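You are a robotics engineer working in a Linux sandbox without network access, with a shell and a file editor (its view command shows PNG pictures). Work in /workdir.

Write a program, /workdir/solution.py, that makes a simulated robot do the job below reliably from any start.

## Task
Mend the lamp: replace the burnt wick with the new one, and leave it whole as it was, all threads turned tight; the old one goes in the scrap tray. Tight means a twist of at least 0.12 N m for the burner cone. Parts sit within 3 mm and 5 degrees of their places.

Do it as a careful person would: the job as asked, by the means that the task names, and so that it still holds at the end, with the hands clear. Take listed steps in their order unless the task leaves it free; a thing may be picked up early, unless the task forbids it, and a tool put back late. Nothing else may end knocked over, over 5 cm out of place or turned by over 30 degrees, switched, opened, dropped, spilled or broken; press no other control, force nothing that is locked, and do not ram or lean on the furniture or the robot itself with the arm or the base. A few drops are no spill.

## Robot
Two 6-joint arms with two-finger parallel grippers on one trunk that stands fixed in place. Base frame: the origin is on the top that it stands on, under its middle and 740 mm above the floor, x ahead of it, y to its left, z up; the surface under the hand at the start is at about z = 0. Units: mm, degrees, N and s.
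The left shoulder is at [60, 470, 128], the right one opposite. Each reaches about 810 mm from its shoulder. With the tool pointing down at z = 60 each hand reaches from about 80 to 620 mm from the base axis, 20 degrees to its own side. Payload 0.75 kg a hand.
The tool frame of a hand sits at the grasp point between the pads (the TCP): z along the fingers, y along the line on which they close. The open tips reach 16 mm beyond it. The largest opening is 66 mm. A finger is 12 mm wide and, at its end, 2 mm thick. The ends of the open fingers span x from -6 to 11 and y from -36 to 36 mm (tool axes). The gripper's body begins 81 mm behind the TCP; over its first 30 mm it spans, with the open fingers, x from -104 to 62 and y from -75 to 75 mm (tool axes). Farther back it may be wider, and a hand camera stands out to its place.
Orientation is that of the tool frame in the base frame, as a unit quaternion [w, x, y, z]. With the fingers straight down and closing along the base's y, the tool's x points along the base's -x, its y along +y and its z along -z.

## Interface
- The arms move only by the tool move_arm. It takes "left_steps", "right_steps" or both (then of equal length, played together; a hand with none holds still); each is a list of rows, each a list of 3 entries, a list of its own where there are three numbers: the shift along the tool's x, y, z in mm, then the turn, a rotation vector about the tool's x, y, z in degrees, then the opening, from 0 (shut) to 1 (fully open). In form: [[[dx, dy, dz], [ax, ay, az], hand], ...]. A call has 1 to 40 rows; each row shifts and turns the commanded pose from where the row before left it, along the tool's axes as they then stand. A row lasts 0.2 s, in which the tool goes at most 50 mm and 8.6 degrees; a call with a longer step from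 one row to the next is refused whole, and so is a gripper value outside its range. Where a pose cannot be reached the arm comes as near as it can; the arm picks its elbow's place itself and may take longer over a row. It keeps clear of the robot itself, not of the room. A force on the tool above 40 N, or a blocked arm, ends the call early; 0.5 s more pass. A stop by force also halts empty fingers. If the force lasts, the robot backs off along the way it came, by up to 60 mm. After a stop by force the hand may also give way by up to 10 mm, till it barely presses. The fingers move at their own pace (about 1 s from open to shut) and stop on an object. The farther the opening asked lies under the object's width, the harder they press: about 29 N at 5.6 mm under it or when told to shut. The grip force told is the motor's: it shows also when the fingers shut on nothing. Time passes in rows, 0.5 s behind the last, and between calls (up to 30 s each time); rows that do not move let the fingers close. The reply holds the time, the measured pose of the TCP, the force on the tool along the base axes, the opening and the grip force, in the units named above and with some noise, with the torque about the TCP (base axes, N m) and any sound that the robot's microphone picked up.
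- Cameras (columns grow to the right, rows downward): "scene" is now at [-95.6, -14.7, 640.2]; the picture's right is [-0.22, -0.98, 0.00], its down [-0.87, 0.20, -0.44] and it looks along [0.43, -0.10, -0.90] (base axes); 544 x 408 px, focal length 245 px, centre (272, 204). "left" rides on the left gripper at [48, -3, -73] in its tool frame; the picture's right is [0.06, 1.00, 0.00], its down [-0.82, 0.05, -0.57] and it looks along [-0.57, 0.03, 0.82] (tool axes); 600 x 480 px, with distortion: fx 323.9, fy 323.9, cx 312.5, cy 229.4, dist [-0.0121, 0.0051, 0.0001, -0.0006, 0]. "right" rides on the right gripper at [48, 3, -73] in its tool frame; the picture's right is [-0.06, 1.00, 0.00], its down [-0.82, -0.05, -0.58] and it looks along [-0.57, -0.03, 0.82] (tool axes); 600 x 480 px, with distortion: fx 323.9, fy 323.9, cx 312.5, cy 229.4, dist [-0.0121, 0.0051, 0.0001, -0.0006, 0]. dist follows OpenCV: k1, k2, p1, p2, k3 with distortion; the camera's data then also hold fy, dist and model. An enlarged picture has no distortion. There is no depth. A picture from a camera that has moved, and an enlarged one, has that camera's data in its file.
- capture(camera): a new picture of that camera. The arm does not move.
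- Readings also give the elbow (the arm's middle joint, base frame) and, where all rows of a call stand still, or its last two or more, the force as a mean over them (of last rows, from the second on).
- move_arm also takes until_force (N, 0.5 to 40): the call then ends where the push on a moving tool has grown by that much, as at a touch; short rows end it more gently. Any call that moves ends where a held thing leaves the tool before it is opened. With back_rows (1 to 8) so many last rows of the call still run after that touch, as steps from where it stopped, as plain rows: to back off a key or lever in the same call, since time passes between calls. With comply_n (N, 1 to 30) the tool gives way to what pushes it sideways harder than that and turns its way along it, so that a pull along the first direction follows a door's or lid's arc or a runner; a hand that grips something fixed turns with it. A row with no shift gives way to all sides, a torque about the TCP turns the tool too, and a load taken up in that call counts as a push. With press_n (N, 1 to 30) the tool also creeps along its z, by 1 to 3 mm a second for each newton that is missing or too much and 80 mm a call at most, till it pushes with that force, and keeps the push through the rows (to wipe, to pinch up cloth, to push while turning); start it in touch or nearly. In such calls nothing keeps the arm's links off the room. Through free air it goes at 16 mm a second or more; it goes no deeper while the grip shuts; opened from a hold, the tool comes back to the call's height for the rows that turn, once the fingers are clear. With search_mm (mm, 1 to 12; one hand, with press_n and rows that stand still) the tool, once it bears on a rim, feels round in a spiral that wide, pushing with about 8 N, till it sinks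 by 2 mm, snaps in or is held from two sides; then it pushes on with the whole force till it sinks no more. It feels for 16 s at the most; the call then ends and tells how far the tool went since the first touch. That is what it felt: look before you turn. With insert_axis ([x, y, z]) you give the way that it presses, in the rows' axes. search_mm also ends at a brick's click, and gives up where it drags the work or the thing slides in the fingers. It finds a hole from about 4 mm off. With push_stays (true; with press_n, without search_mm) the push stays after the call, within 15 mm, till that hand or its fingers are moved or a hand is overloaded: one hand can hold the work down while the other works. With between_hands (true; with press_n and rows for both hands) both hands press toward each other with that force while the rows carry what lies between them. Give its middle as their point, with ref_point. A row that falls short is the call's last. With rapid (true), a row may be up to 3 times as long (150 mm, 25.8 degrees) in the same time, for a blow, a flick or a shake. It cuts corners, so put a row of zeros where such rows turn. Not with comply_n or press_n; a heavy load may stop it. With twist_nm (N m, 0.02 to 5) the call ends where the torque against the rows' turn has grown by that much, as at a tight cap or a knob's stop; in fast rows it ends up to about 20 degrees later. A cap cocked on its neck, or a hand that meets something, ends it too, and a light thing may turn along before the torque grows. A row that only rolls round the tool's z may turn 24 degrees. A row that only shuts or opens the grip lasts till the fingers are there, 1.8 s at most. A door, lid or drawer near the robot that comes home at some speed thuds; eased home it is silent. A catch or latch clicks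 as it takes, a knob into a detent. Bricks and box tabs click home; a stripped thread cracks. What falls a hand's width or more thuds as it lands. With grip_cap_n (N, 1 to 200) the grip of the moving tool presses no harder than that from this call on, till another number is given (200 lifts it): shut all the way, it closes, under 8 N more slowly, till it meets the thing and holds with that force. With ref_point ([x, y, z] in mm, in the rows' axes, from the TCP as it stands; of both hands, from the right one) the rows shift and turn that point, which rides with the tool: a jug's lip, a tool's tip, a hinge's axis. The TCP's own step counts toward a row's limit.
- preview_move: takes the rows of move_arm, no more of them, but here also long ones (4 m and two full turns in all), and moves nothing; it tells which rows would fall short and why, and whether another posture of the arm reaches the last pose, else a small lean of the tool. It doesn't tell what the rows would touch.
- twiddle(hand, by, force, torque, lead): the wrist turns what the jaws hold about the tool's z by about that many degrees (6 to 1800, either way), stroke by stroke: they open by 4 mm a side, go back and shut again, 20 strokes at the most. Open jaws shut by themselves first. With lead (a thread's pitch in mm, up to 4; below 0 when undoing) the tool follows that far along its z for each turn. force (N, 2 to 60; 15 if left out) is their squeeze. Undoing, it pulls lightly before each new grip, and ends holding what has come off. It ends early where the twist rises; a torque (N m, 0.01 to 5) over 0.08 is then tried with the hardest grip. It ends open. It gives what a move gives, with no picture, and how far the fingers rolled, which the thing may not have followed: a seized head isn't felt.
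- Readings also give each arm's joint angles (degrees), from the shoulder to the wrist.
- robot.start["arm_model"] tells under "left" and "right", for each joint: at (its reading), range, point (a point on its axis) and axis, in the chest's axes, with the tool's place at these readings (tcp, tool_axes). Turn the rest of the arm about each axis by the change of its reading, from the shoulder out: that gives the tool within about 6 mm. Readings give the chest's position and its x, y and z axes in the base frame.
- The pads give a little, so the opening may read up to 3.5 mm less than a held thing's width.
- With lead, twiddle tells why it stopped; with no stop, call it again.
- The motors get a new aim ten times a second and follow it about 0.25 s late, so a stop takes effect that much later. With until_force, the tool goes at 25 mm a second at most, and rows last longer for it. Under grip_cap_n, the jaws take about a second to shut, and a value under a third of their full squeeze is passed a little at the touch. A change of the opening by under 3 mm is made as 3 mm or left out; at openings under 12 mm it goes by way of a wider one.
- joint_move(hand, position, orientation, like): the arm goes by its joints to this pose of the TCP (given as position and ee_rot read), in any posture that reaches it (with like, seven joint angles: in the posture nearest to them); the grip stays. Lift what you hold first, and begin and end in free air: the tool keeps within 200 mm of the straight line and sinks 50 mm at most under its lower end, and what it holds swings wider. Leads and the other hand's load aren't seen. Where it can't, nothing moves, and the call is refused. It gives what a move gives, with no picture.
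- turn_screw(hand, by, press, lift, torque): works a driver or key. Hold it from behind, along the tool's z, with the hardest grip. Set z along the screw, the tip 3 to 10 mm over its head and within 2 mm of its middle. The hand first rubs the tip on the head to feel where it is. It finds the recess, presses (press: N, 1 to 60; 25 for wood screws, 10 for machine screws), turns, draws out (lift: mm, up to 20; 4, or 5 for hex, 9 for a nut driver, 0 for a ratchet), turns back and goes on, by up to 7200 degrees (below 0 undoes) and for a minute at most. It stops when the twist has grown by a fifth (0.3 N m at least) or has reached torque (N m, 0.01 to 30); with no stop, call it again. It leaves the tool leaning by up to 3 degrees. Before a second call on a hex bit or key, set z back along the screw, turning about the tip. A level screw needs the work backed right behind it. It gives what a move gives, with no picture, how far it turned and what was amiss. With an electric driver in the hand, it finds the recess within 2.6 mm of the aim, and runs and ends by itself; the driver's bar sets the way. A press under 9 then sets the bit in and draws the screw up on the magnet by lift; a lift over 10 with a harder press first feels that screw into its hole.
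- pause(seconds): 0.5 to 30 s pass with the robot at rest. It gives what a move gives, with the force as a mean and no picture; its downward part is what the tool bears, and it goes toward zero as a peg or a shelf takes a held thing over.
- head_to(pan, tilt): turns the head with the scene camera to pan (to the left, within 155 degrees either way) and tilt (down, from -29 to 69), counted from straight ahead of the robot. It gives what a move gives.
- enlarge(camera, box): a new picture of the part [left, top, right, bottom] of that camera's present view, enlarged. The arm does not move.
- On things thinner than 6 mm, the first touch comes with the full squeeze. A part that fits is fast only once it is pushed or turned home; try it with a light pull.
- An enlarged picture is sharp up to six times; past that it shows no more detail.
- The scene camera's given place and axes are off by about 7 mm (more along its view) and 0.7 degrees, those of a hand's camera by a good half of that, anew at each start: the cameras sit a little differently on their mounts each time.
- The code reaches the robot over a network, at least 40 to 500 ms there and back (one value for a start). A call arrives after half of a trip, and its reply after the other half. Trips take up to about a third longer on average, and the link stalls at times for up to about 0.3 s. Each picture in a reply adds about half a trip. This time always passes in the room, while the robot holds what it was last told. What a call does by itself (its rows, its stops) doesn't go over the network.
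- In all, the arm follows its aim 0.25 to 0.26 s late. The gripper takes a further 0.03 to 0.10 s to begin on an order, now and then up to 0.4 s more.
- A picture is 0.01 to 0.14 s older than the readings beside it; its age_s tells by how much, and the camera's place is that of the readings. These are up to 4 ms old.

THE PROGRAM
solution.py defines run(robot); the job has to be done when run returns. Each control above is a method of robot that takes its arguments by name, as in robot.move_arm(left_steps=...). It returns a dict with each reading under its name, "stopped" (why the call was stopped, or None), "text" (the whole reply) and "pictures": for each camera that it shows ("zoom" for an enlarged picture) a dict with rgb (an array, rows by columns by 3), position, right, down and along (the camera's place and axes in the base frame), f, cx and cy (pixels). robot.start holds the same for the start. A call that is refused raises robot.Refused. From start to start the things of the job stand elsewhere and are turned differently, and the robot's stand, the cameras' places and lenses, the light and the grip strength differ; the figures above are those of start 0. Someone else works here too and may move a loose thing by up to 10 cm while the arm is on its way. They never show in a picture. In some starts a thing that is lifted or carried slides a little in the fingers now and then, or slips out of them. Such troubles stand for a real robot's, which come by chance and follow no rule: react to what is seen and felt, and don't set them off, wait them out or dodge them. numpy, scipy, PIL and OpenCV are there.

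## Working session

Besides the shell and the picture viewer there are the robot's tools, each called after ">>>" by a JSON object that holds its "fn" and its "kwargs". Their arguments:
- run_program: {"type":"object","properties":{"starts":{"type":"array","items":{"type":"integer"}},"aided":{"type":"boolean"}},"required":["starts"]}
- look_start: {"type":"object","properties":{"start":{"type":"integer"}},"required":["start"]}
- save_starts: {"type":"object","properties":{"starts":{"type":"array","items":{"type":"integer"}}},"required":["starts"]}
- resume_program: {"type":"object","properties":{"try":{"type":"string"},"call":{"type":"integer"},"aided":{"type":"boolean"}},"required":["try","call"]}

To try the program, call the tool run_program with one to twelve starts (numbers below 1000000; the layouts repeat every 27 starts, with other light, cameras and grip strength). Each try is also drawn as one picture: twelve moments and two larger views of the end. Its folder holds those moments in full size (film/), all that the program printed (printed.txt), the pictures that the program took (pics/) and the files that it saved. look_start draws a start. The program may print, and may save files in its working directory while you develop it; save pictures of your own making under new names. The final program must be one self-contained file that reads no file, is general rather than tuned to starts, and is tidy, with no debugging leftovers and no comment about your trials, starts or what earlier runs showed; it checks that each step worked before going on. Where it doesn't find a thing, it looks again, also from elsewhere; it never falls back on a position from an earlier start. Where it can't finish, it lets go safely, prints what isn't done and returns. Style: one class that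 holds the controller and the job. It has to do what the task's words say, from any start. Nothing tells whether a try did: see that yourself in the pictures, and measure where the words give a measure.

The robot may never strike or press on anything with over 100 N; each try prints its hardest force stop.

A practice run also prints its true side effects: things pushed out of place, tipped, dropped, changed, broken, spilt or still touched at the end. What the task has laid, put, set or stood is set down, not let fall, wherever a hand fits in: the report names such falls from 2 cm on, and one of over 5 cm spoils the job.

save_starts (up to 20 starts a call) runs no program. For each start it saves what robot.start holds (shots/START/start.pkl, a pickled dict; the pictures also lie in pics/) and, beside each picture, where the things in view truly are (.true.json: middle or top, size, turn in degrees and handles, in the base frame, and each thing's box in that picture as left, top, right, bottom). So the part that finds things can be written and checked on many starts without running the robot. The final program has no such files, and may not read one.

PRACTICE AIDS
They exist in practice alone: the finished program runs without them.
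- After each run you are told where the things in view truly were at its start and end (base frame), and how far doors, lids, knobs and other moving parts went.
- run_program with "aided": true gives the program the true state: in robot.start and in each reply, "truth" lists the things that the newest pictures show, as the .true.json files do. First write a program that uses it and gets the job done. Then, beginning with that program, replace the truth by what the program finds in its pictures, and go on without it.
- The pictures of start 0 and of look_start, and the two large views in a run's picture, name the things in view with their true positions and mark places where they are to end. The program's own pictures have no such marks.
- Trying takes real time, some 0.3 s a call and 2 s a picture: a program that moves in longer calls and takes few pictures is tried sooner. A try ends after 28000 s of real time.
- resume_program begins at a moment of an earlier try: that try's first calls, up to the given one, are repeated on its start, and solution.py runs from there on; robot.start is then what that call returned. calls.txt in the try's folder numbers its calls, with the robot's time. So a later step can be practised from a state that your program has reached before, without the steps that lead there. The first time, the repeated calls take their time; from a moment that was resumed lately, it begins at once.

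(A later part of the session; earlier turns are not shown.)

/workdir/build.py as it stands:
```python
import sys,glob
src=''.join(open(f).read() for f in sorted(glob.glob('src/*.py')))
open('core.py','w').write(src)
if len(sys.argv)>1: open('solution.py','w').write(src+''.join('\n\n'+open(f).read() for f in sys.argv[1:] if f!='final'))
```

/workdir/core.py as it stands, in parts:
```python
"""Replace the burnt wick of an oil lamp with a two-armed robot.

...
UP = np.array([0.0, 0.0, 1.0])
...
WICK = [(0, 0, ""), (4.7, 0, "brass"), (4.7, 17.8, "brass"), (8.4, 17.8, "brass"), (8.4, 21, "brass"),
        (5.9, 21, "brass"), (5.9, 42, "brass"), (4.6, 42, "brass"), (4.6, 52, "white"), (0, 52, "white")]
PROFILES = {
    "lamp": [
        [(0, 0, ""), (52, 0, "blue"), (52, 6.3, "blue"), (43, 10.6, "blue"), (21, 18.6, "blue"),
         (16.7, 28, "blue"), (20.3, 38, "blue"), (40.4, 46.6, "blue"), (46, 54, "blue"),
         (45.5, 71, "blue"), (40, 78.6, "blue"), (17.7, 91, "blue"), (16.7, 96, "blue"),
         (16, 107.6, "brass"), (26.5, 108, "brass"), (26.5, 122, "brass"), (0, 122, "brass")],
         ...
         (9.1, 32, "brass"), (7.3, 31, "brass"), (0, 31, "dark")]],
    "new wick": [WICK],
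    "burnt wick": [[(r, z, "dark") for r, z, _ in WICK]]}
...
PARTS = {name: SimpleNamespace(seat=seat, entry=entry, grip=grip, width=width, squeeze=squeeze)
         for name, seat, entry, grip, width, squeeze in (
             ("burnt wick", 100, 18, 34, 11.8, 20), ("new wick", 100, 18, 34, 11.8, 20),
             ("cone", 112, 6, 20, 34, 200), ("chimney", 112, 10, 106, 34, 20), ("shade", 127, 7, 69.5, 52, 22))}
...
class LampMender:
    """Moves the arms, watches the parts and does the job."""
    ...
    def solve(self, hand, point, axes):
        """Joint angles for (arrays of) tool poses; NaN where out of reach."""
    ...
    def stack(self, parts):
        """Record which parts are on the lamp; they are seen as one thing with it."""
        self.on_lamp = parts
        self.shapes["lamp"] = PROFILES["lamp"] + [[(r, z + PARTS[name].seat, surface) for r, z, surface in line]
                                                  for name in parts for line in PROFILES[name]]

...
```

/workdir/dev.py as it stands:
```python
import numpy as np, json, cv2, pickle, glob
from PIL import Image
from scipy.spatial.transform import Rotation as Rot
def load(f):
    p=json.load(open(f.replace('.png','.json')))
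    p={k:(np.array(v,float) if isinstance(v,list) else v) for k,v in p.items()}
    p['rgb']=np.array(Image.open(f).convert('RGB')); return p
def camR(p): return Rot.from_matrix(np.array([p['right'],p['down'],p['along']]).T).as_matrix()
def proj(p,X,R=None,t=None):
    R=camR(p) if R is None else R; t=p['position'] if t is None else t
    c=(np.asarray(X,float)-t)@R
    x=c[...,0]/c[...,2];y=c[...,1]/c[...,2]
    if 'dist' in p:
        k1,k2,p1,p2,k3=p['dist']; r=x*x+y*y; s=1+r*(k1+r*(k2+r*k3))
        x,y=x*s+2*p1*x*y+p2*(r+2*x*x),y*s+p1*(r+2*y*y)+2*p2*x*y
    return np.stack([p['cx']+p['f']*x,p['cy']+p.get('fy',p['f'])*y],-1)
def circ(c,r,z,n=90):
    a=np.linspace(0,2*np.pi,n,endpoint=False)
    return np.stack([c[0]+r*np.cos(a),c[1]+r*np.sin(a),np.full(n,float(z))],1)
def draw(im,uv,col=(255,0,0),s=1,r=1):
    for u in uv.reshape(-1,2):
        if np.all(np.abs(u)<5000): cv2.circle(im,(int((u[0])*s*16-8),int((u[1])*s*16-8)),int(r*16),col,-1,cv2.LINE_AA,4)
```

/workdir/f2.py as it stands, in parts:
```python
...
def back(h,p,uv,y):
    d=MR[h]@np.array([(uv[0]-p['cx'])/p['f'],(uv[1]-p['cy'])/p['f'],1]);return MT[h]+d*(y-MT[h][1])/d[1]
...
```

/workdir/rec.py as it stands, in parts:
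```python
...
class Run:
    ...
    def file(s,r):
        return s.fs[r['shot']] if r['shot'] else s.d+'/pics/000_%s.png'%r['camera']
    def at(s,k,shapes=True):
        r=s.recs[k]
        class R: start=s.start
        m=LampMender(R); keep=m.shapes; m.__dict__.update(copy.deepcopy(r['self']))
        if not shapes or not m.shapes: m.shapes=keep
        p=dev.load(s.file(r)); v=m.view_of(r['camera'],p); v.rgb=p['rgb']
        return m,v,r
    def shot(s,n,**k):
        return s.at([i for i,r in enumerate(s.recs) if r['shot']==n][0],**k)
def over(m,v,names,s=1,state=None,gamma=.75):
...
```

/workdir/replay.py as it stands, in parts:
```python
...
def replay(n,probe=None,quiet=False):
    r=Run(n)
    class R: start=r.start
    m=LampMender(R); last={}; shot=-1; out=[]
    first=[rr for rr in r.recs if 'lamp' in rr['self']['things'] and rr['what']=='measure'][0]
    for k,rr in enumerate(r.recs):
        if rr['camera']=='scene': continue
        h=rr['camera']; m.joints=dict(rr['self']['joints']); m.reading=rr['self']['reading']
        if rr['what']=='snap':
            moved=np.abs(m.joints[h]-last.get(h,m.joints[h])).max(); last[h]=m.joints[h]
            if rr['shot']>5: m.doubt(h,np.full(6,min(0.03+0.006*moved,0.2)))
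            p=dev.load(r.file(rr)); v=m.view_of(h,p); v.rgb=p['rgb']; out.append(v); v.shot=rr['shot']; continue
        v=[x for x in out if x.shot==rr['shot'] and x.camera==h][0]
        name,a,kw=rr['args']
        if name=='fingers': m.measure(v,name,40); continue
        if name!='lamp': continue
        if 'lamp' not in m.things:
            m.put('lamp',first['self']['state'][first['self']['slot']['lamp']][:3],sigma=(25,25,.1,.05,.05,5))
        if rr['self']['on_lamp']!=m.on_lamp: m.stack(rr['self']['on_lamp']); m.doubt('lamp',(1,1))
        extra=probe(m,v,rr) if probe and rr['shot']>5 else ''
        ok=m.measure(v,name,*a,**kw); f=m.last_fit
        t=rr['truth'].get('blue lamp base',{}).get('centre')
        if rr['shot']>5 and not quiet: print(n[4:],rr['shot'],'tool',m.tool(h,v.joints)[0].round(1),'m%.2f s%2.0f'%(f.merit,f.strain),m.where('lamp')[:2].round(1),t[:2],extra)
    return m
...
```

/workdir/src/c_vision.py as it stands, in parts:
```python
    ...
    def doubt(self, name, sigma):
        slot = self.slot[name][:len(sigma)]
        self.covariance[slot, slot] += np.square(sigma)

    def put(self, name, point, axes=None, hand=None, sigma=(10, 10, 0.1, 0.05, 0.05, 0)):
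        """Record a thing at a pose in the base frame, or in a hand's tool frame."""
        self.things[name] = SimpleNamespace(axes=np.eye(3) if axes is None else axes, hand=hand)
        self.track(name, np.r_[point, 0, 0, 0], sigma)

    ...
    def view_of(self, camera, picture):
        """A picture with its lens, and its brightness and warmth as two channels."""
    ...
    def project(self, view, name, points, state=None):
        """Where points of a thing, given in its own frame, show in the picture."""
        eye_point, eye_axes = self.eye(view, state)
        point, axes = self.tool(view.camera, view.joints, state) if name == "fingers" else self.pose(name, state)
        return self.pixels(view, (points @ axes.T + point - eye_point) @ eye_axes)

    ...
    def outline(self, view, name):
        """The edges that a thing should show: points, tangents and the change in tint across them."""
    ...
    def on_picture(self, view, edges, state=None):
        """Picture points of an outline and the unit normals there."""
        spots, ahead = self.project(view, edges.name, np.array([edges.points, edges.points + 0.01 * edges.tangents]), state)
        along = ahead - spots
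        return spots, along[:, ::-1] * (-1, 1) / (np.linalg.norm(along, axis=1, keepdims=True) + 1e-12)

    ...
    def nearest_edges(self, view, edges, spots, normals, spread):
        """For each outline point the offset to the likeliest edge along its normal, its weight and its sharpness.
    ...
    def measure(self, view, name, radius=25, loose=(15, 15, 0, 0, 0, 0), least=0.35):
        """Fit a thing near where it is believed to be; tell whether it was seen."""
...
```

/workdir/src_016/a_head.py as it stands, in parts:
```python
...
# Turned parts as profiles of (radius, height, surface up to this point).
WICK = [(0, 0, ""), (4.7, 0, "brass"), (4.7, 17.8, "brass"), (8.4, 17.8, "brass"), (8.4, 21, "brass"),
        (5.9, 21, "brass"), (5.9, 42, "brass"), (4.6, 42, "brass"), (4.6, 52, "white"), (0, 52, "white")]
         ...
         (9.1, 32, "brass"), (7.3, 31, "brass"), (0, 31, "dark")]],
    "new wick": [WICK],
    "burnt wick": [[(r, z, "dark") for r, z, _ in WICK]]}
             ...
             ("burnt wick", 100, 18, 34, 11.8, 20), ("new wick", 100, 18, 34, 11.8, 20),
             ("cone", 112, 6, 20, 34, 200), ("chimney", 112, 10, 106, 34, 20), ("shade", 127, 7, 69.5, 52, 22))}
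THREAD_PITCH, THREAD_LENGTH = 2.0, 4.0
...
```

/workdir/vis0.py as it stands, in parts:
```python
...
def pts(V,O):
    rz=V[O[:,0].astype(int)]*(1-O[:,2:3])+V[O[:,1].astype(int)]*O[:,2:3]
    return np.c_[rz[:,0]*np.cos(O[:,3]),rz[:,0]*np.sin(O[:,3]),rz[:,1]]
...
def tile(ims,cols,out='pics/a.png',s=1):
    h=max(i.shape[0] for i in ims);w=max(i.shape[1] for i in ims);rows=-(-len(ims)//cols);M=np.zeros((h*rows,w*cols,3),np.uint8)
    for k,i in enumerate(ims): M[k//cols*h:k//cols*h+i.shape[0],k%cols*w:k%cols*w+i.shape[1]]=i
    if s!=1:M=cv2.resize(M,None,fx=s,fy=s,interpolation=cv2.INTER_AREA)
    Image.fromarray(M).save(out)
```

View /workdir/pics/a.png

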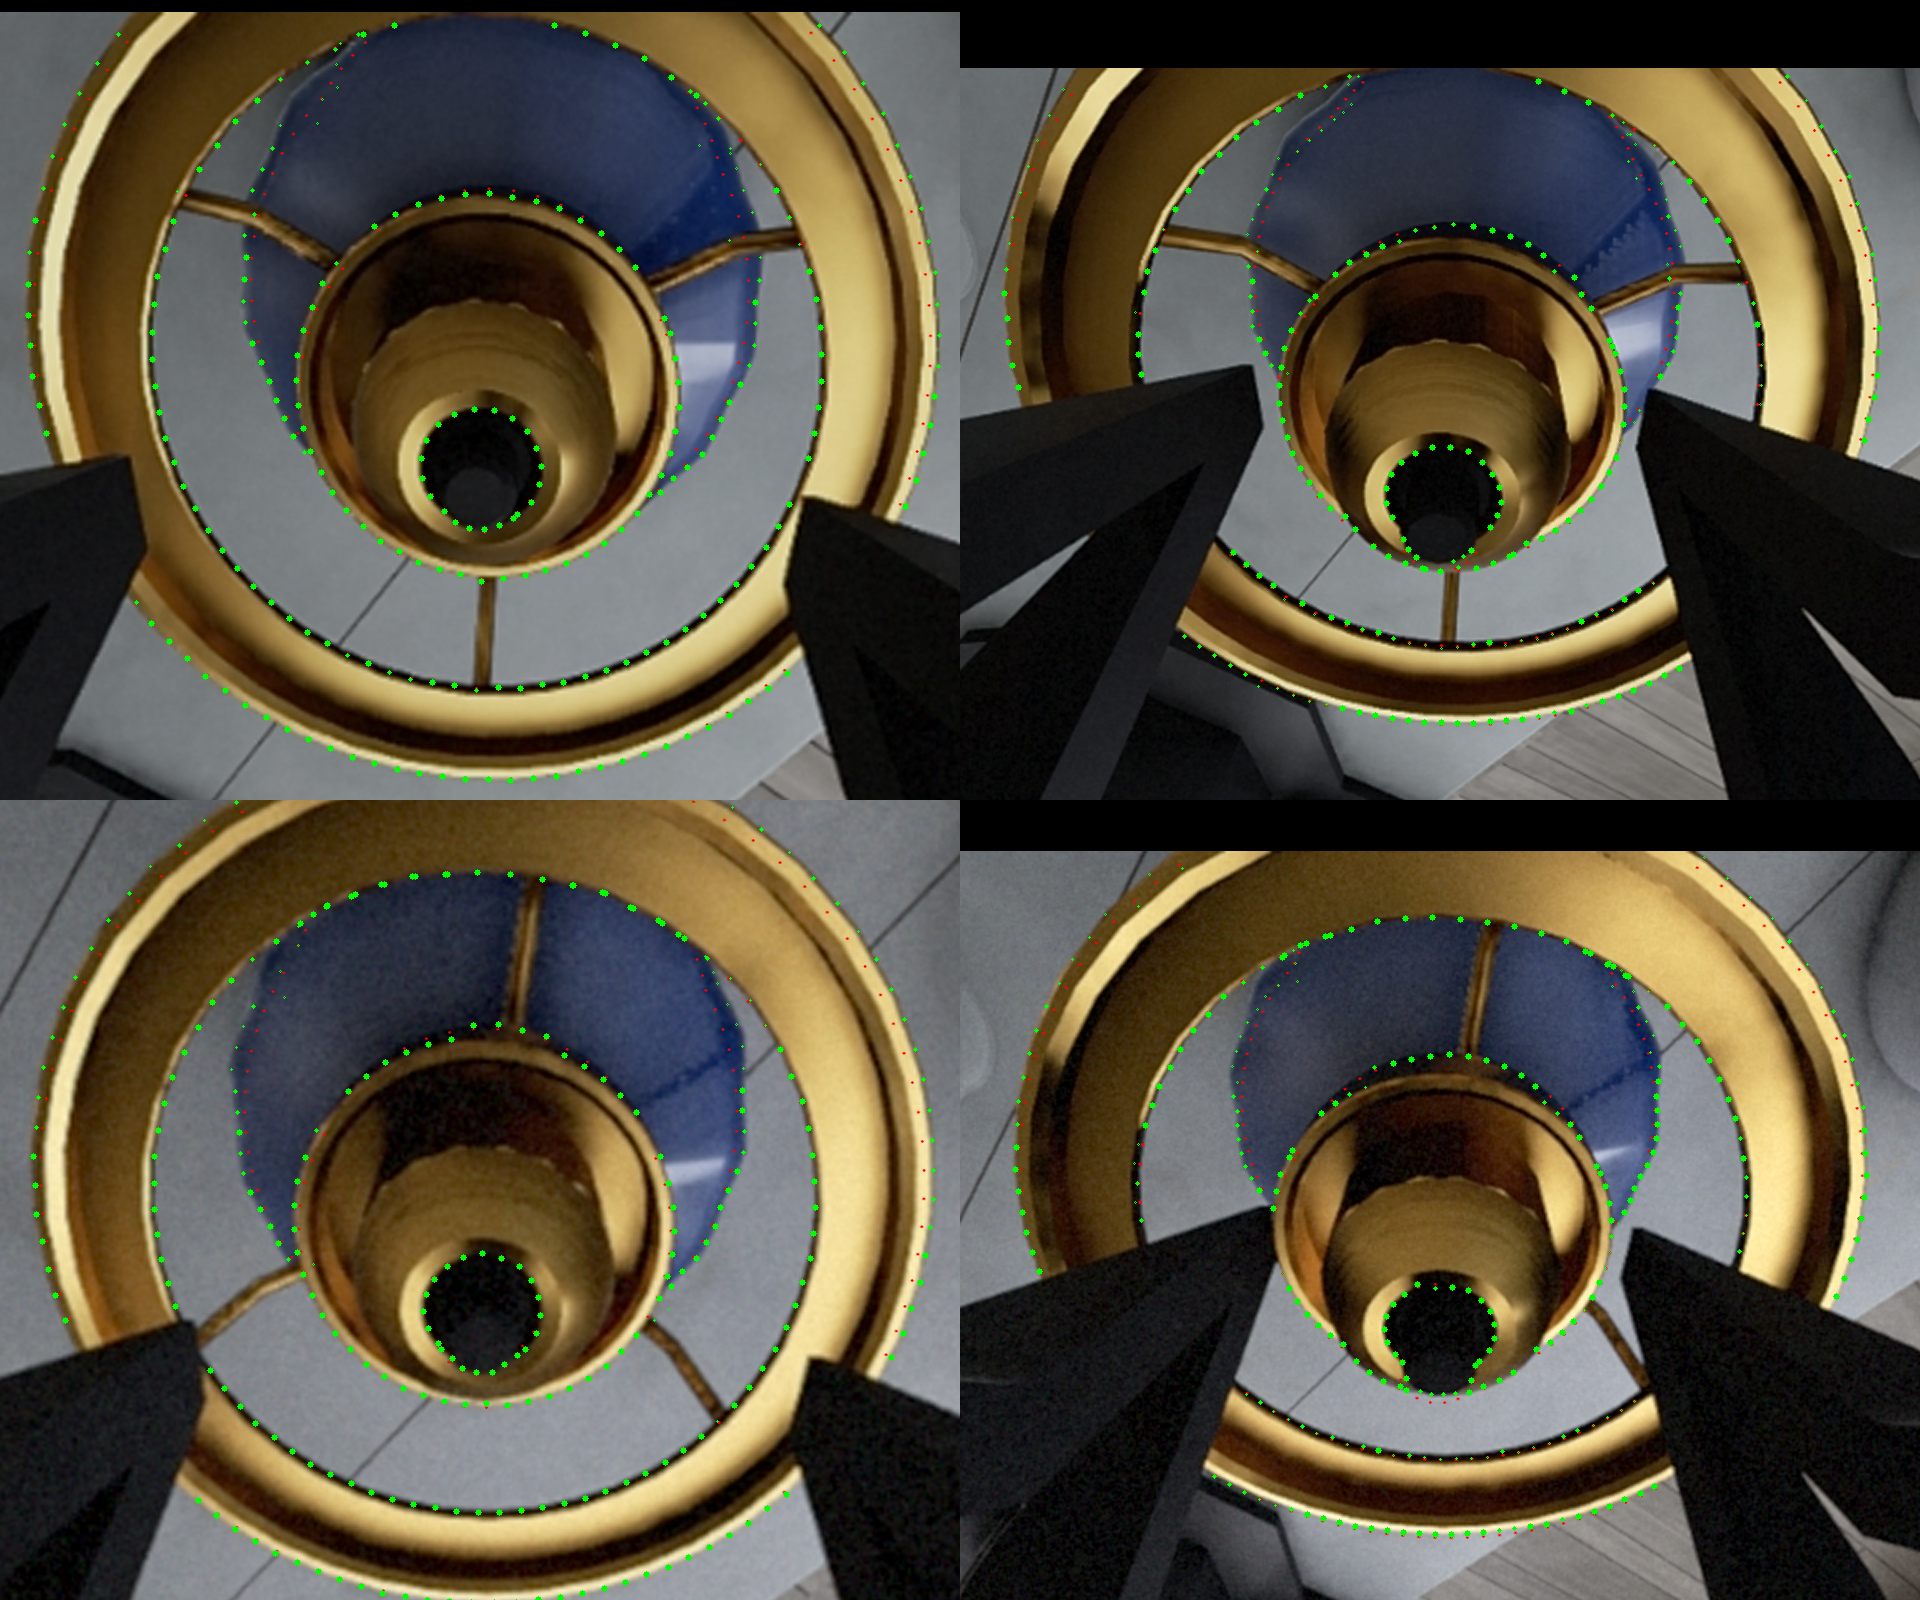

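```bash
cd /workdir && cat > shape.py <<'E'
"""Bundle-adjust profile vertices from logged views."""
import sys,json,core
from rec import *
import scipy.linalg as sl
RUNS=sys.argv[1:]
PR={k:[[list(p) for p in line] for line in v] for k,v in PROFILES.items()}
PR0=copy.deepcopy(PR)
idx={}
for n in ('lamp','shade','chimney','cone','new wick'):
    for i,line in enumerate(PR[n]):
        for j,p in enumerate(line): idx[n,i,j]=2*len(idx)
for j in range(len(WICK)): idx['burnt wick',0,j]=idx['new wick',0,j]
idx['lamp',1,len(PR['lamp'][1])-1]=idx['lamp',1,0]
NS=max(idx.values())+2
shape=np.zeros(NS); sig=np.full(NS,1.2)
for (n,i,j),k in idx.items():
    r,z,_=PR0[n][i][j]
    if r==0: sig[k]=1e-3
    if z==0 or (n,z) in (('lamp',134),('shade',76),('chimney',125),('cone',32),('new wick',52)): sig[k+1]=.15
def setshape():
    for (n,i,j),k in idx.items():
        r,z,s=PR0[n][i][j]; PR[n][i][j]=[r+shape[k],z+shape[k+1],s]
    for n in PR: PROFILES[n]=[[tuple(p) for p in l] for l in PR[n]]
def load(n):
    r=Run(n)
    class R: start=r.start
    m=LampMender(R); V=[]; epoch={}; seen=set(); last={}
    for rr in r.recs:
        h=rr['camera']
        if h=='scene' or rr['what']!='measure': continue
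        m.joints=dict(rr['self']['joints']); m.reading=rr['self']['reading']
        name,a,kw=rr['args']
        if name!='fingers' and (name not in PROFILES or rr['shot']<6 or rr['self']['things'][name].hand): continue
        p=dev.load(r.file(rr)); v=m.view_of(h,p)
        if name=='fingers': m.measure(v,name,40); m.cov0=m.covariance.copy(); m.state0=m.state.copy(); continue
        v.rgb=p['rgb']; v.name=name; v.on=rr['self']['on_lamp']; v.shot=rr['shot']; v.run=n
        moved=np.abs(m.joints[h]-last.get(h,m.joints[h])).max(); last[h]=m.joints[h]; m.doubt(h,np.full(6,min(0.03+0.006*moved,0.2)))
        S=rr['self']
        if name not in m.things: m.put(name,S['state'][S['slot'][name]][:3],S['things'][name].axes,sigma=(15,15,.1,.05,.05,0))
        if v.on!=m.on_lamp: m.stack(v.on); m.doubt('lamp',(1,1))
        if not m.measure(v,name,60,least=.25): print('skip',n,v.shot,name); continue
        v.state=m.state.copy(); v.things=copy.deepcopy(m.things); t=rr['truth'].get('blue lamp base',{})
        v.key=name+(str((t.get('centre'),t.get('yaw'))) if name=='lamp' else '')
        if name=='lamp' and t.get('tilt',0)>0: continue
        V.append(v)
    return m,V
data=[load(n) for n in RUNS]
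def basis(m,v,pts):
    segs=[]
    for n,dz in [(v.name,0)]+[(p,PARTS[p].seat) for p in v.on if v.name=='lamp']:
        for i,line in enumerate(PR[n]):
            for j in range(len(line)-1): segs.append((line[j][0],line[j][1]+dz,line[j+1][0],line[j+1][1]+dz,idx[n,i,j],idx[n,i,j+1]))
    S=np.array(segs); q=np.c_[np.hypot(pts[:,0],pts[:,1]),pts[:,2]]
    d=S[:,2:4]-S[:,:2]; t=np.clip(((q[:,None]-S[:,:2])*d).sum(-1)/(d*d).sum(-1),0,1)
    k=np.linalg.norm(q[:,None]-S[:,:2]-t[...,None]*d,axis=-1).argmin(1)
    return S[k,4].astype(int),S[k,5].astype(int),t[np.arange(len(k)),k]
for m,V in data:
    m.base=V[-1].state[:30].copy(); m.at={}
    for v in V: v.jit=v.state[m.slot[v.camera]][:6]-m.base[m.slot[v.camera]][:6]; m.at[v.key]=v.state[m.slot[v.name]][:2].copy()
for it,spread in enumerate((3,3,2.5,2,2,1.5,1.5,1.2,1.2)):
    setshape(); H=np.diag(1/sig**2); g=-shape/sig**2; back=[]; tot=[]
    for m,V in data:
        m.shapes=dict(PROFILES); keys=list(m.at); n=30+2*len(keys)+6*len(V)
        A=np.zeros((n+NS,n+NS)); b=np.zeros(n+NS); P=np.linalg.inv(m.cov0[:30,:30]); A[:30,:30]=P; b[:30]=P@(m.state0[:30]-m.base)
        for k in range(30,30+2*len(keys)): A[k,k]+=1e-4
        for i,v in enumerate(V):
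            m.things=v.things; m.stack(v.on); m.state=v.state.copy(); m.state[:30]=m.base; sl_=m.slot[v.camera]; m.state[sl_[:6]]+=v.jit; m.state[m.slot[v.name][:2]]=m.at[v.key]
            e=m.outline(v,v.name); uv,nr=m.on_picture(v,e); o,w,sh=m.nearest_edges(v,e,uv,nr,spread)
            J=np.zeros((len(uv),n+NS)); j0=30+2*len(keys)+6*i
            def d(pts=e.points,st=None): return ((m.project(v,v.name,pts,st)-uv)*nr).sum(1)*100
            for c,k in list(zip(sl_,sl_))+[(30+2*keys.index(v.key)+a,m.slot[v.name][a]) for a in (0,1)]:
                st=m.state.copy(); st[k]+=.01; J[:,c]=d(st=st)
            J[:,j0:j0+6]=J[:,sl_[:6]]
            rad=e.points*(1,1,0); rad/=np.linalg.norm(rad,axis=1,keepdims=True)+1e-9
            a0,a1,t=basis(m,v,e.points); rows=np.arange(len(uv))
            for c,dd in enumerate((d(e.points+.01*rad),d(e.points+.01*UP))):
                np.add.at(J,(rows,n+a0+c),(1-t)*dd); np.add.at(J,(rows,n+a1+c),t*dd)
            W=w/(0.5*spread)**2*min(1,100/len(uv))
            A+=J.T*W@J; b+=J.T*W@o; sj=.08 if v.name=='lamp' else .25
            for k in range(6): A[j0+k,j0+k]+=1/sj**2; b[j0+k]-=v.jit[k]/sj**2
            v.q=sh[e.steps.any(1)].mean(); tot.append(v.q)
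        K=np.linalg.solve(A[:n,:n],np.c_[A[:n,n:],b[:n]]); H+=A[n:,n:]-A[n:,:n]@K[:,:-1]; g+=b[n:]-A[n:,:n]@K[:,-1]; back.append(K)
    ds=np.linalg.solve(H,g); shape+=ds
    for (m,V),K in zip(data,back):
        x=K[:,-1]-K[:,:-1]@ds; m.base+=x[:30]
        for k,key in enumerate(m.at): m.at[key]+=x[30+2*k:32+2*k]
        for i,v in enumerate(V): v.jit+=x[30+2*len(m.at)+6*i:][:6]
    print(it,'quality %.3f'%np.mean(tot),'step %.2f'%np.abs(ds).max())
sd=np.sqrt(np.diag(np.linalg.inv(H)))
for (n,i,j),k in idx.items():
    if n!='burnt wick' and min(sd[k]/sig[k],sd[k+1]/sig[k+1])<.7: print(n,i,PR0[n][i][j][:2],'-> r %.2f (%.2f) z %.2f (%.2f)'%(PR0[n][i][j][0]+shape[k],sd[k],PR0[n][i][j][1]+shape[k+1],sd[k+1]))
for m,V in data: print(V[0].run,m.base[m.slot[V[0].camera]].round(1),' '.join('%d:%.2f'%(v.shot,v.q) for v in V))
print('jitter',np.std([v.jit for m,V in data for v in V if v.name=='lamp'],axis=0))
E
time python3 shape.py 016_start0 016_start2 016_start5 016_start6 016_start9 016_start14
```

```text
0 quality 0.547 step 3.04
1 quality 0.611 step 1.70
2 quality 0.623 step 1.19
3 quality 0.623 step 0.76
4 quality 0.641 step 1.10
5 quality 0.631 step 1.08
6 quality 0.646 step 0.39
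7 quality 0.638 step 0.66
8 quality 0.647 step 0.50
lamp 0 [52, 6.3] -> r 56.07 (0.21) z 5.89 (1.16)
lamp 0 [45.5, 71] -> r 46.24 (0.10) z 71.34 (0.34)
lamp 0 [26.5, 108] -> r 23.50 (0.32) z 108.90 (1.16)
lamp 0 [26.5, 122] -> r 26.48 (0.04) z 121.66 (0.12)
lamp 1 [46, 124] -> r 44.77 (0.05) z 125.35 (0.12)
lamp 1 [57, 134] -> r 56.66 (0.07) z 134.09 (0.11)
lamp 1 [46, 127] -> r 44.82 (0.08) z 127.12 (1.04)
lamp 1 [46, 124] -> r 44.77 (0.05) z 125.35 (0.12)
shade 0 [52, 12.6] -> r 52.64 (0.09) z 12.69 (0.84)
shade 0 [51, 23] -> r 51.84 (0.12) z 19.49 (0.63)
shade 0 [48.9, 32] -> r 49.05 (0.13) z 31.18 (0.38)
shade 0 [44, 43] -> r 44.57 (0.31) z 41.43 (0.62)
shade 0 [36.7, 52.7] -> r 36.70 (0.74) z 52.70 (1.00)
shade 0 [26, 76] -> r 26.89 (0.08) z 76.04 (0.12)
shade 0 [23.6, 76] -> r 24.09 (0.04) z 75.97 (0.10)
chimney 0 [23, 0] -> r 21.00 (0.15) z -0.01 (0.15)
chimney 0 [27, 22] -> r 26.40 (0.28) z 22.26 (1.17)
chimney 0 [29, 35] -> r 28.86 (0.05) z 39.25 (0.29)
chimney 0 [26.5, 50] -> r 26.50 (0.27) z 50.19 (1.11)
chimney 0 [20, 68] -> r 20.17 (0.61) z 68.02 (1.19)
chimney 0 [17, 85] -> r 18.13 (0.10) z 85.08 (1.19)
chimney 0 [17, 124.5] -> r 15.52 (0.06) z 125.29 (0.18)
chimney 0 [17.5, 125] -> r 17.13 (0.03) z 125.06 (0.10)
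cone 0 [17, 0] -> r 16.63 (0.15) z -0.01 (0.15)
cone 0 [17, 20] -> r 16.72 (0.11) z 21.30 (0.67)
cone 0 [16.2, 24] -> r 16.20 (0.27) z 23.70 (0.92)
cone 0 [13.5, 29] -> r 14.42 (0.22) z 28.61 (0.36)
cone 0 [7.3, 31] -> r 7.24 (0.03) z 32.17 (0.13)
new wick 0 [4.7, 0] -> r 3.87 (0.15) z -0.01 (0.15)
new wick 0 [4.7, 17.8] -> r 4.77 (0.75) z 17.80 (1.20)
new wick 0 [8.4, 17.8] -> r 7.95 (0.13) z 17.35 (0.49)
new wick 0 [8.4, 21] -> r 8.29 (0.08) z 21.29 (0.35)
new wick 0 [5.9, 21] -> r 5.37 (0.14) z 21.01 (1.20)
new wick 0 [5.9, 42] -> r 5.82 (0.06) z 42.64 (0.28)
new wick 0 [4.6, 42] -> r 4.70 (0.06) z 42.45 (0.18)
new wick 0 [4.6, 52] -> r 4.24 (0.05) z 51.67 (0.11)
016_start0 [ 0.   0.3 -0.8  0.2 -0.8  0.1 -5.1  2.2  0.8 -0.  -0.1  0. ] 7:0.68 8:0.68 9:0.64 11:0.78 12:0.65 13:0.64 14:0.62 16:0.55
016_start2 [-0.  -0.2  0.1 -0.5 -0.3 -0.4  7.1  0.  -4.   0.1  0.2 -0.1] 7:0.73 8:0.73 9:0.54 11:0.81 12:0.69 13:0.68 14:0.68 16:0.51 17:0.73 18:0.73 19:0.66
016_start5 [ 0.   0.2  0.2  5.6  0.7 -2.   2.2 -0.  -8.7  0.1  0.  -0.2] 7:0.69 8:0.67 9:0.08 11:0.82 12:0.66 13:0.65 14:0.61 16:0.57 17:0.73 18:0.74 19:0.66
016_start6 [ 0.  -0.3  0.4 -0.9 -0.5  0.1 -1.7  1.5 -0.7 -0.2  0.1 -0. ] 7:0.69 8:0.70 9:0.53 11:0.81 12:0.67 13:0.67 14:0.67 16:0.52 17:0.76 18:0.75 19:0.63 22:0.59 24:0.66 27:0.69 28:0.72 29:0.72 30:0.61 33:0.73 34:0.73 35:0.65
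016_start9 [-0.   0.1  0.2  1.5 -1.9  1.5  1.3  0.2 -3.1  0.3  0.  -0.1] 7:0.65 8:0.65 9:0.30 11:0.77 12:0.63 13:0.62 14:0.59 16:0.34
016_start14 [-0.  -0.2  0.4  1.8  0.5 -0.6 -2.7  6.6 -0.9 -0.1  0.2 -0.1] 7:0.72 8:0.73 9:0.19 11:0.80 12:0.69 13:0.67 14:0.64 16:0.54 17:0.74 18:0.73 19:0.61 22:0.60 24:0.58 27:0.71 28:0.68 29:0.68 30:0.52
jitter [0.08 0.04 0.06 0.06 0.05 0.  ]
real	0m15.171s
user	0m21.714s
sys	0m0.710s
```

```bash
cd /workdir && python3 - <<'E'
s=open('src/a_head.py').read()
a=s.index('WICK = ['); b=s.index('    "new wick": [WICK]')
s=s[:a]+'''WICK = [(0, 0, ""), (4.2, 0, "brass"), (4.2, 17.8, "brass"), (8.2, 17.8, "brass"), (8.2, 21, "brass"),
        (5.8, 21, "brass"), (5.8, 42.3, "brass"), (4.4, 42.3, "brass"), (4.4, 52, "white"), (0, 52, "white")]
PROFILES = {
    "lamp": [
        [(0, 0, ""), (55, 0, "blue"), (55, 6, "blue"), (43, 10.6, "blue"), (21, 18.6, "blue"),
         (16.7, 28, "blue"), (20.3, 38, "blue"), (40.4, 46.6, "blue"), (46.2, 54, "blue"),
         (46.2, 71, "blue"), (40, 78.6, "blue"), (17.7, 91, "blue"), (16.7, 96, "blue"),
         (16, 107.6, "brass"), (26.5, 111, "dark"), (26.5, 122, "dark"), (0, 122, "brass")],
        [(44.8, 125, ""), (56.7, 125, "brass"), (56.7, 134, "brass"), (55, 134, "brass"),
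         (55, 127, "brass"), (44.8, 127, "brass"), (44.8, 125, "dark")]],
    "shade": [
        [(52.6, 0, ""), (52.6, 12.6, "white"), (51.6, 21, "white"), (49, 31.2, "white"), (44.4, 41.8, "white"),
         (36.7, 52.7, "white"), (28.5, 59.5, "white"), (26.9, 63, "white"), (26.9, 76, "white"),
         (24.1, 76, "white"), (0, 76, "plain")]],
    "chimney": [
        [(23, 0, ""), (23, 10, "glass"), (26.6, 22, "glass"), (28.9, 39, "glass"), (26.5, 50, "glass"),
         (20, 68, "glass"), (17.5, 85, "glass"), (17.1, 125, "glass"), (15.5, 125, "glass")]],
    "cone": [
        [(0, 0, ""), (16.8, 0, "brass"), (16.8, 21, "brass"), (16.2, 23.7, "brass"), (14.2, 28.6, "brass"),
         (9.1, 32, "brass"), (7.25, 32, "brass"), (0, 32, "dark")]],
'''+s[b:]
open('src/a_head.py','w').write(s)
E
python3 build.py;  python3 shape.py 016_start0 016_start2 016_start5 016_start6 016_start9 016_start14
```

```text
0 quality 0.598 step 1.23
1 quality 0.659 step 0.86
2 quality 0.672 step 0.60
3 quality 0.676 step 1.12
4 quality 0.682 step 0.30
5 quality 0.667 step 0.51
6 quality 0.669 step 0.46
7 quality 0.654 step 0.75
8 quality 0.655 step 0.53
lamp 0 [55, 6] -> r 56.38 (0.23) z 5.60 (1.17)
lamp 0 [46.2, 71] -> r 46.21 (0.10) z 71.56 (0.36)
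lamp 0 [26.5, 111] -> r 25.87 (0.08) z 109.55 (0.53)
lamp 0 [26.5, 122] -> r 26.40 (0.03) z 121.92 (0.12)
lamp 1 [44.8, 125] -> r 44.61 (0.05) z 125.05 (0.10)
lamp 1 [56.7, 125] -> r 56.88 (0.54) z 125.00 (1.20)
lamp 1 [56.7, 134] -> r 56.67 (0.07) z 134.14 (0.10)
lamp 1 [44.8, 127] -> r 44.96 (0.05) z 126.59 (0.11)
lamp 1 [44.8, 125] -> r 44.61 (0.05) z 125.05 (0.10)
shade 0 [52.6, 12.6] -> r 52.76 (0.09) z 12.18 (0.84)
shade 0 [51.6, 21] -> r 51.97 (0.12) z 18.94 (0.66)
shade 0 [49, 31.2] -> r 49.18 (0.13) z 31.00 (0.36)
shade 0 [44.4, 41.8] -> r 44.73 (0.30) z 41.29 (0.60)
shade 0 [36.7, 52.7] -> r 36.71 (0.73) z 52.71 (1.00)
shade 0 [26.9, 76] -> r 26.99 (0.08) z 76.05 (0.12)
shade 0 [24.1, 76] -> r 24.15 (0.04) z 75.98 (0.09)
chimney 0 [23, 0] -> r 20.98 (0.15) z -0.01 (0.15)
chimney 0 [26.6, 22] -> r 26.44 (0.28) z 22.16 (1.17)
chimney 0 [28.9, 39] -> r 28.91 (0.05) z 39.42 (0.29)
chimney 0 [26.5, 50] -> r 26.53 (0.29) z 50.16 (1.12)
chimney 0 [20, 68] -> r 19.68 (0.68) z 67.95 (1.19)
chimney 0 [17.5, 85] -> r 17.24 (0.05) z 84.92 (1.17)
chimney 0 [17.1, 125] -> r 17.16 (0.03) z 125.07 (0.09)
chimney 0 [15.5, 125] -> r 15.46 (0.06) z 125.05 (0.11)
cone 0 [16.8, 0] -> r 16.61 (0.15) z -0.00 (0.15)
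cone 0 [16.8, 21] -> r 16.69 (0.11) z 21.51 (0.56)
cone 0 [16.2, 23.7] -> r 16.20 (0.33) z 23.56 (1.02)
cone 0 [14.2, 28.6] -> r 14.36 (0.24) z 28.63 (0.38)
cone 0 [7.25, 32] -> r 7.24 (0.03) z 32.06 (0.10)
new wick 0 [4.2, 0] -> r 3.85 (0.15) z 0.01 (0.15)
new wick 0 [4.2, 17.8] -> r 4.70 (0.73) z 17.78 (1.20)
new wick 0 [8.2, 17.8] -> r 7.93 (0.14) z 17.37 (0.50)
new wick 0 [8.2, 21] -> r 8.28 (0.08) z 21.44 (0.35)
new wick 0 [5.8, 21] -> r 5.39 (0.15) z 21.01 (1.20)
new wick 0 [5.8, 42.3] -> r 5.80 (0.06) z 42.71 (0.29)
new wick 0 [4.4, 42.3] -> r 4.70 (0.06) z 42.48 (0.18)
new wick 0 [4.4, 52] -> r 4.24 (0.05) z 51.70 (0.11)
016_start0 [ 0.   0.  -0.6  0.2 -0.9 -0.2 -5.   2.2  0.7 -0.  -0.1  0. ] 7:0.67 8:0.67 9:0.68 11:0.79 12:0.61 13:0.62 14:0.61 16:0.56
016_start2 [-0.  -0.2  0.1 -0.5 -0.3 -0.2  7.3  0.  -4.1  0.1  0.1 -0.1] 7:0.73 8:0.73 9:0.72 11:0.81 12:0.64 13:0.65 14:0.66 16:0.51 17:0.70 18:0.71 19:0.70
016_start5 [-0.  -0.1  0.3  5.4  0.7 -3.   2.1  0.8 -8.   0.3 -0.1  0. ] 7:0.16 8:0.20 9:0.08 11:0.81 12:0.60 13:0.60 14:0.58 16:0.57 17:0.74 18:0.72 19:0.70
016_start6 [ 0.  -0.2  0.3 -0.9 -0.5  0.  -1.6  1.5 -0.9 -0.2  0.1 -0. ] 7:0.72 8:0.74 9:0.61 11:0.81 12:0.67 13:0.66 14:0.68 16:0.53 17:0.76 18:0.76 19:0.73 22:0.69 24:0.72 27:0.69 28:0.72 29:0.72 30:0.70 33:0.72 34:0.72 35:0.65
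016_start9 [ 0.   0.2 -0.   1.5 -1.8  0.7  1.2  0.2 -2.9  0.3  0.  -0.1] 7:0.65 8:0.67 9:0.64 11:0.76 12:0.55 13:0.56 14:0.56 16:0.35
016_start14 [-0.   0.   0.1  1.8  0.6 -0.5 -2.8  6.6 -0.5 -0.1  0.1 -0.1] 7:0.73 8:0.73 9:0.72 11:0.82 12:0.66 13:0.66 14:0.65 16:0.54 17:0.74 18:0.74 19:0.71 22:0.67 24:0.68 27:0.71 28:0.71 29:0.71 30:0.68
jitter [0.09 0.03 0.03 0.06 0.04 0.  ]
```

```bash
cd /workdir && python3 - <<'E'
s=open('src/a_head.py').read()
for a,b in (('(55, 0, "blue"), (55, 6, "blue")','(56, 0, "blue"), (56, 6, "blue")'),('(46.2, 71, "blue")','(46.2, 71.5, "blue")'),
 ('(26.5, 111, "dark"), (26.5, 122, "dark")','(26, 109.5, "dark"), (26.4, 122, "dark")'),
 ('[(44.8, 125, ""),','[(44.6, 125, ""),'),('(44.8, 127, "brass"), (44.8, 125, "dark")','(45, 126.7, "brass"), (44.6, 125, "dark")'),
 ('[(52.6, 0, ""), (52.6, 12.6, "white"), (51.6, 21, "white"), (49, 31.2, "white"), (44.4, 41.8, "white"),','[(52.8, 0, ""), (52.8, 12, "white"), (52, 19, "white"), (49.2, 31, "white"), (44.7, 41.3, "white"),'),
 ('(26.9, 63, "white"), (26.9, 76, "white")','(27, 63, "white"), (27, 76, "white")'),
 ('[(23, 0, ""), (23, 10, "glass")','[(21, 0, ""), (23, 10, "glass")'),('(17.5, 85, "glass")','(17.2, 85, "glass")'),
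 ('(0, 0, ""), (4.2, 0, "brass"), (4.2, 17.8, "brass")','(0, 0, ""), (4, 0, "brass"), (4.5, 17.8, "brass")'),('(4.4, 42.3, "brass"), (4.4, 52, "white")','(4.6, 42.3, "brass"), (4.3, 52, "white")'),
 ('(16.8, 0, "brass"), (16.8, 21, "brass")','(16.7, 0, "brass"), (16.7, 21.5, "brass")')):
    assert a in s,a
    s=s.replace(a,b)
s=s.replace('("shade", 127, 7, 69.5, 52, 22)','("shade", 127, 7, 69.5, 53, 22)')
open('src/a_head.py','w').write(s)
E
python3 build.py; cat > /tmp/v1.py <<'E'
import sys; sys.path.insert(0,'/workdir')
from rec import *
ims=[]
for n,k,name in (('016_start9',16,'chimney'),('016_start0',16,'chimney'),('016_start9',15,'chimney'),('016_start6',15,'chimney'),('016_start14',32,'tray'),('016_start6',32,'tray')):
    r=Run(n); m,v,rr=r.shot(k,shapes=False); m.stack(m.on_lamp)
    ks=[i for i,x in enumerate(r.recs) if x['shot']==k and x['what']=='measure' and x['args'][0]==name]
    m,v,rr=r.at(ks[0],shapes=False); m.stack(m.on_lamp)
    a,kw=rr['args'][1:]; kw['least']=0.1
    m.measure(v,name,*a,**kw); f=m.last_fit; print(n,k,f.merit,f.quality,f.strain)
    ims.append(over(m,v,[name]))
tile(ims,2)
E
python3 /tmp/v1.py
```

```text
016_start9 16 0.29522805531009444 0.32843549062346505 2.948041129256283
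016_start0 16 0.5031698509544204 0.5209333817024844 5.921176916021346
016_start9 15 0.273851083906598 0.2936552517978147 0.8383020166220618
016_start6 15 0.4507092114070228 0.4514844964824071 0.25842835846144846Traceback (most recent call last):
  File "/tmp/v1.py", line 5, in <module>
    r=Run(n); m,v,rr=r.shot(k,shapes=False); m.stack(m.on_lamp)
                     ~~~~~~^^^^^^^^^^^^^^^^
  File "/workdir/rec.py", line 20, in shot
    return s.at([i for i,r in enumerate(s.recs) if r['shot']==n][0],**k)
                ~~~~~~~~~~~~~~~~~~~~~~~~~~~~~~~~~~~~~~~~~~~~~~~~^^^
IndexError: list index out of range
```

View /workdir/pics/a.png

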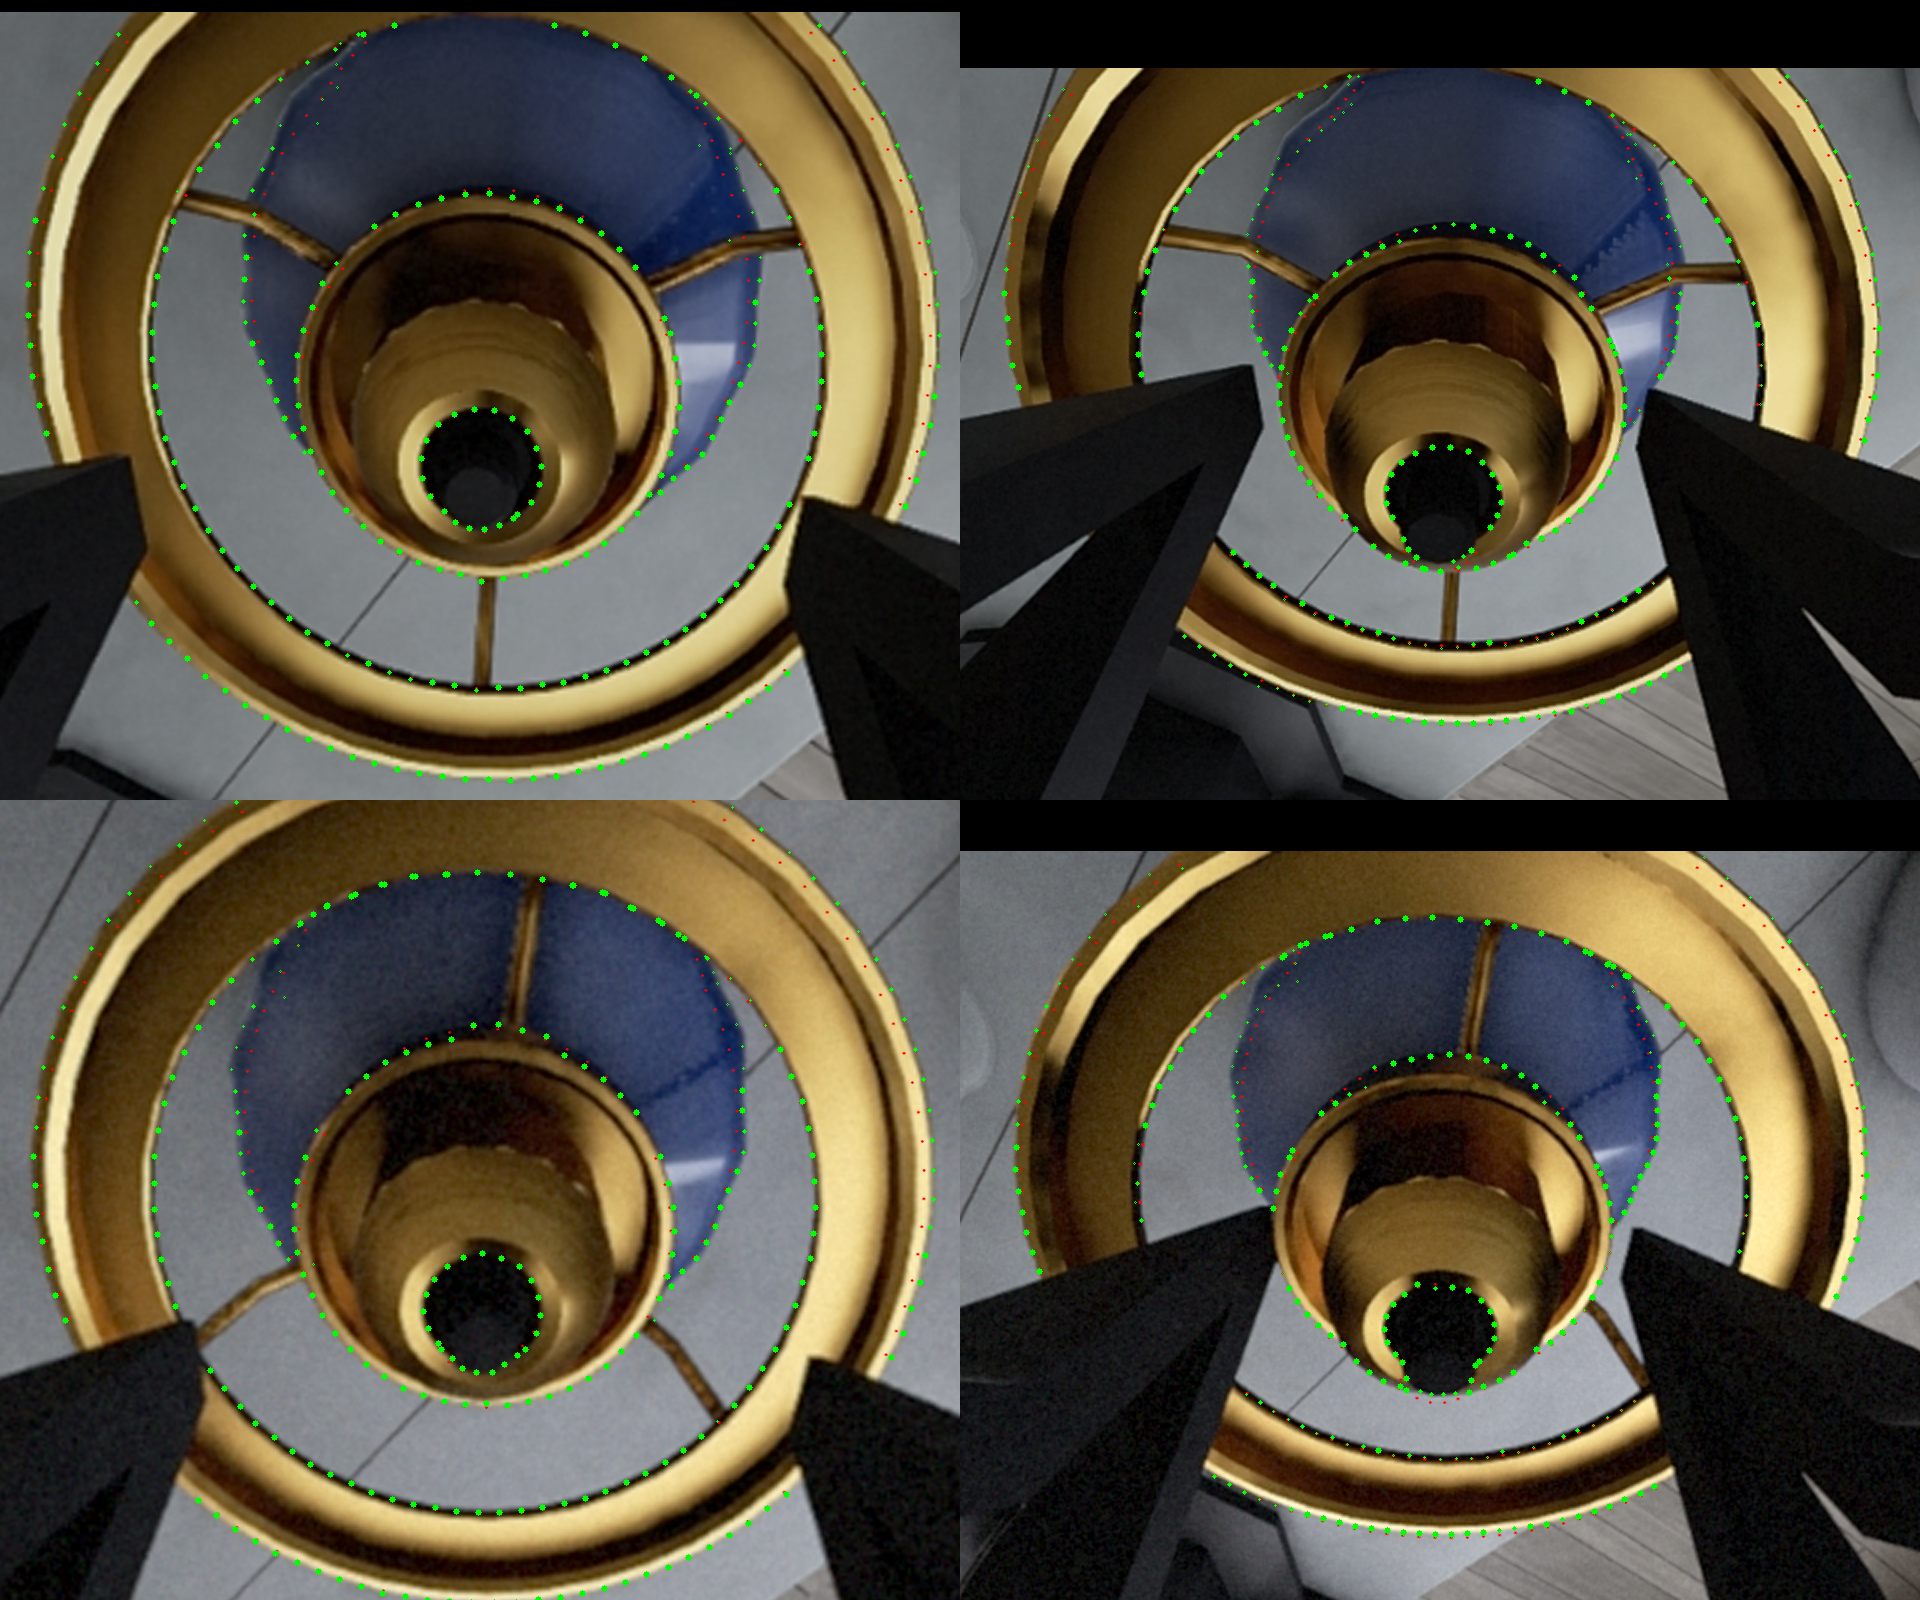

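```bash
cd /workdir && cat > /tmp/v1.py <<'E'
import sys; sys.path.insert(0,'/workdir')
from rec import *
ims=[]
for n,j,name in (('016_start9',-1,'chimney'),('016_start0',-1,'chimney'),('016_start9',-2,'chimney'),('016_start6',0,'chimney'),('016_start14',-1,'tray'),('016_start6',-1,'tray')):
    r=Run(n)
    ks=[i for i,x in enumerate(r.recs) if x['what']=='measure' and x['args'][0]==name]
    m,v,rr=r.at(ks[j],shapes=False); m.stack(m.on_lamp)
    a,kw=rr['args'][1:]; kw['least']=0.1
    m.measure(v,name,*a,**kw); f=m.last_fit; print(n,rr['shot'],f.merit,f.quality,f.strain)
    ims.append(over(m,v,[name]))
tile(ims,2)
E
python3 /tmp/v1.py
```

```text
016_start9 16 0.29522805531009444 0.32843549062346505 2.948041129256283
016_start0 16 0.5031698509544204 0.5209333817024844 5.921176916021346
016_start9 15 0.273851083906598 0.2936552517978147 0.8383020166220618
016_start6 15 0.4507092114070228 0.4514844964824071 0.25842835846144846
016_start14 31 0.3675132179955949 0.4472460080552892 0.9472206863916438
016_start6 31 0.3919628578747615 0.4803802914523983 1.9432718490031053
```

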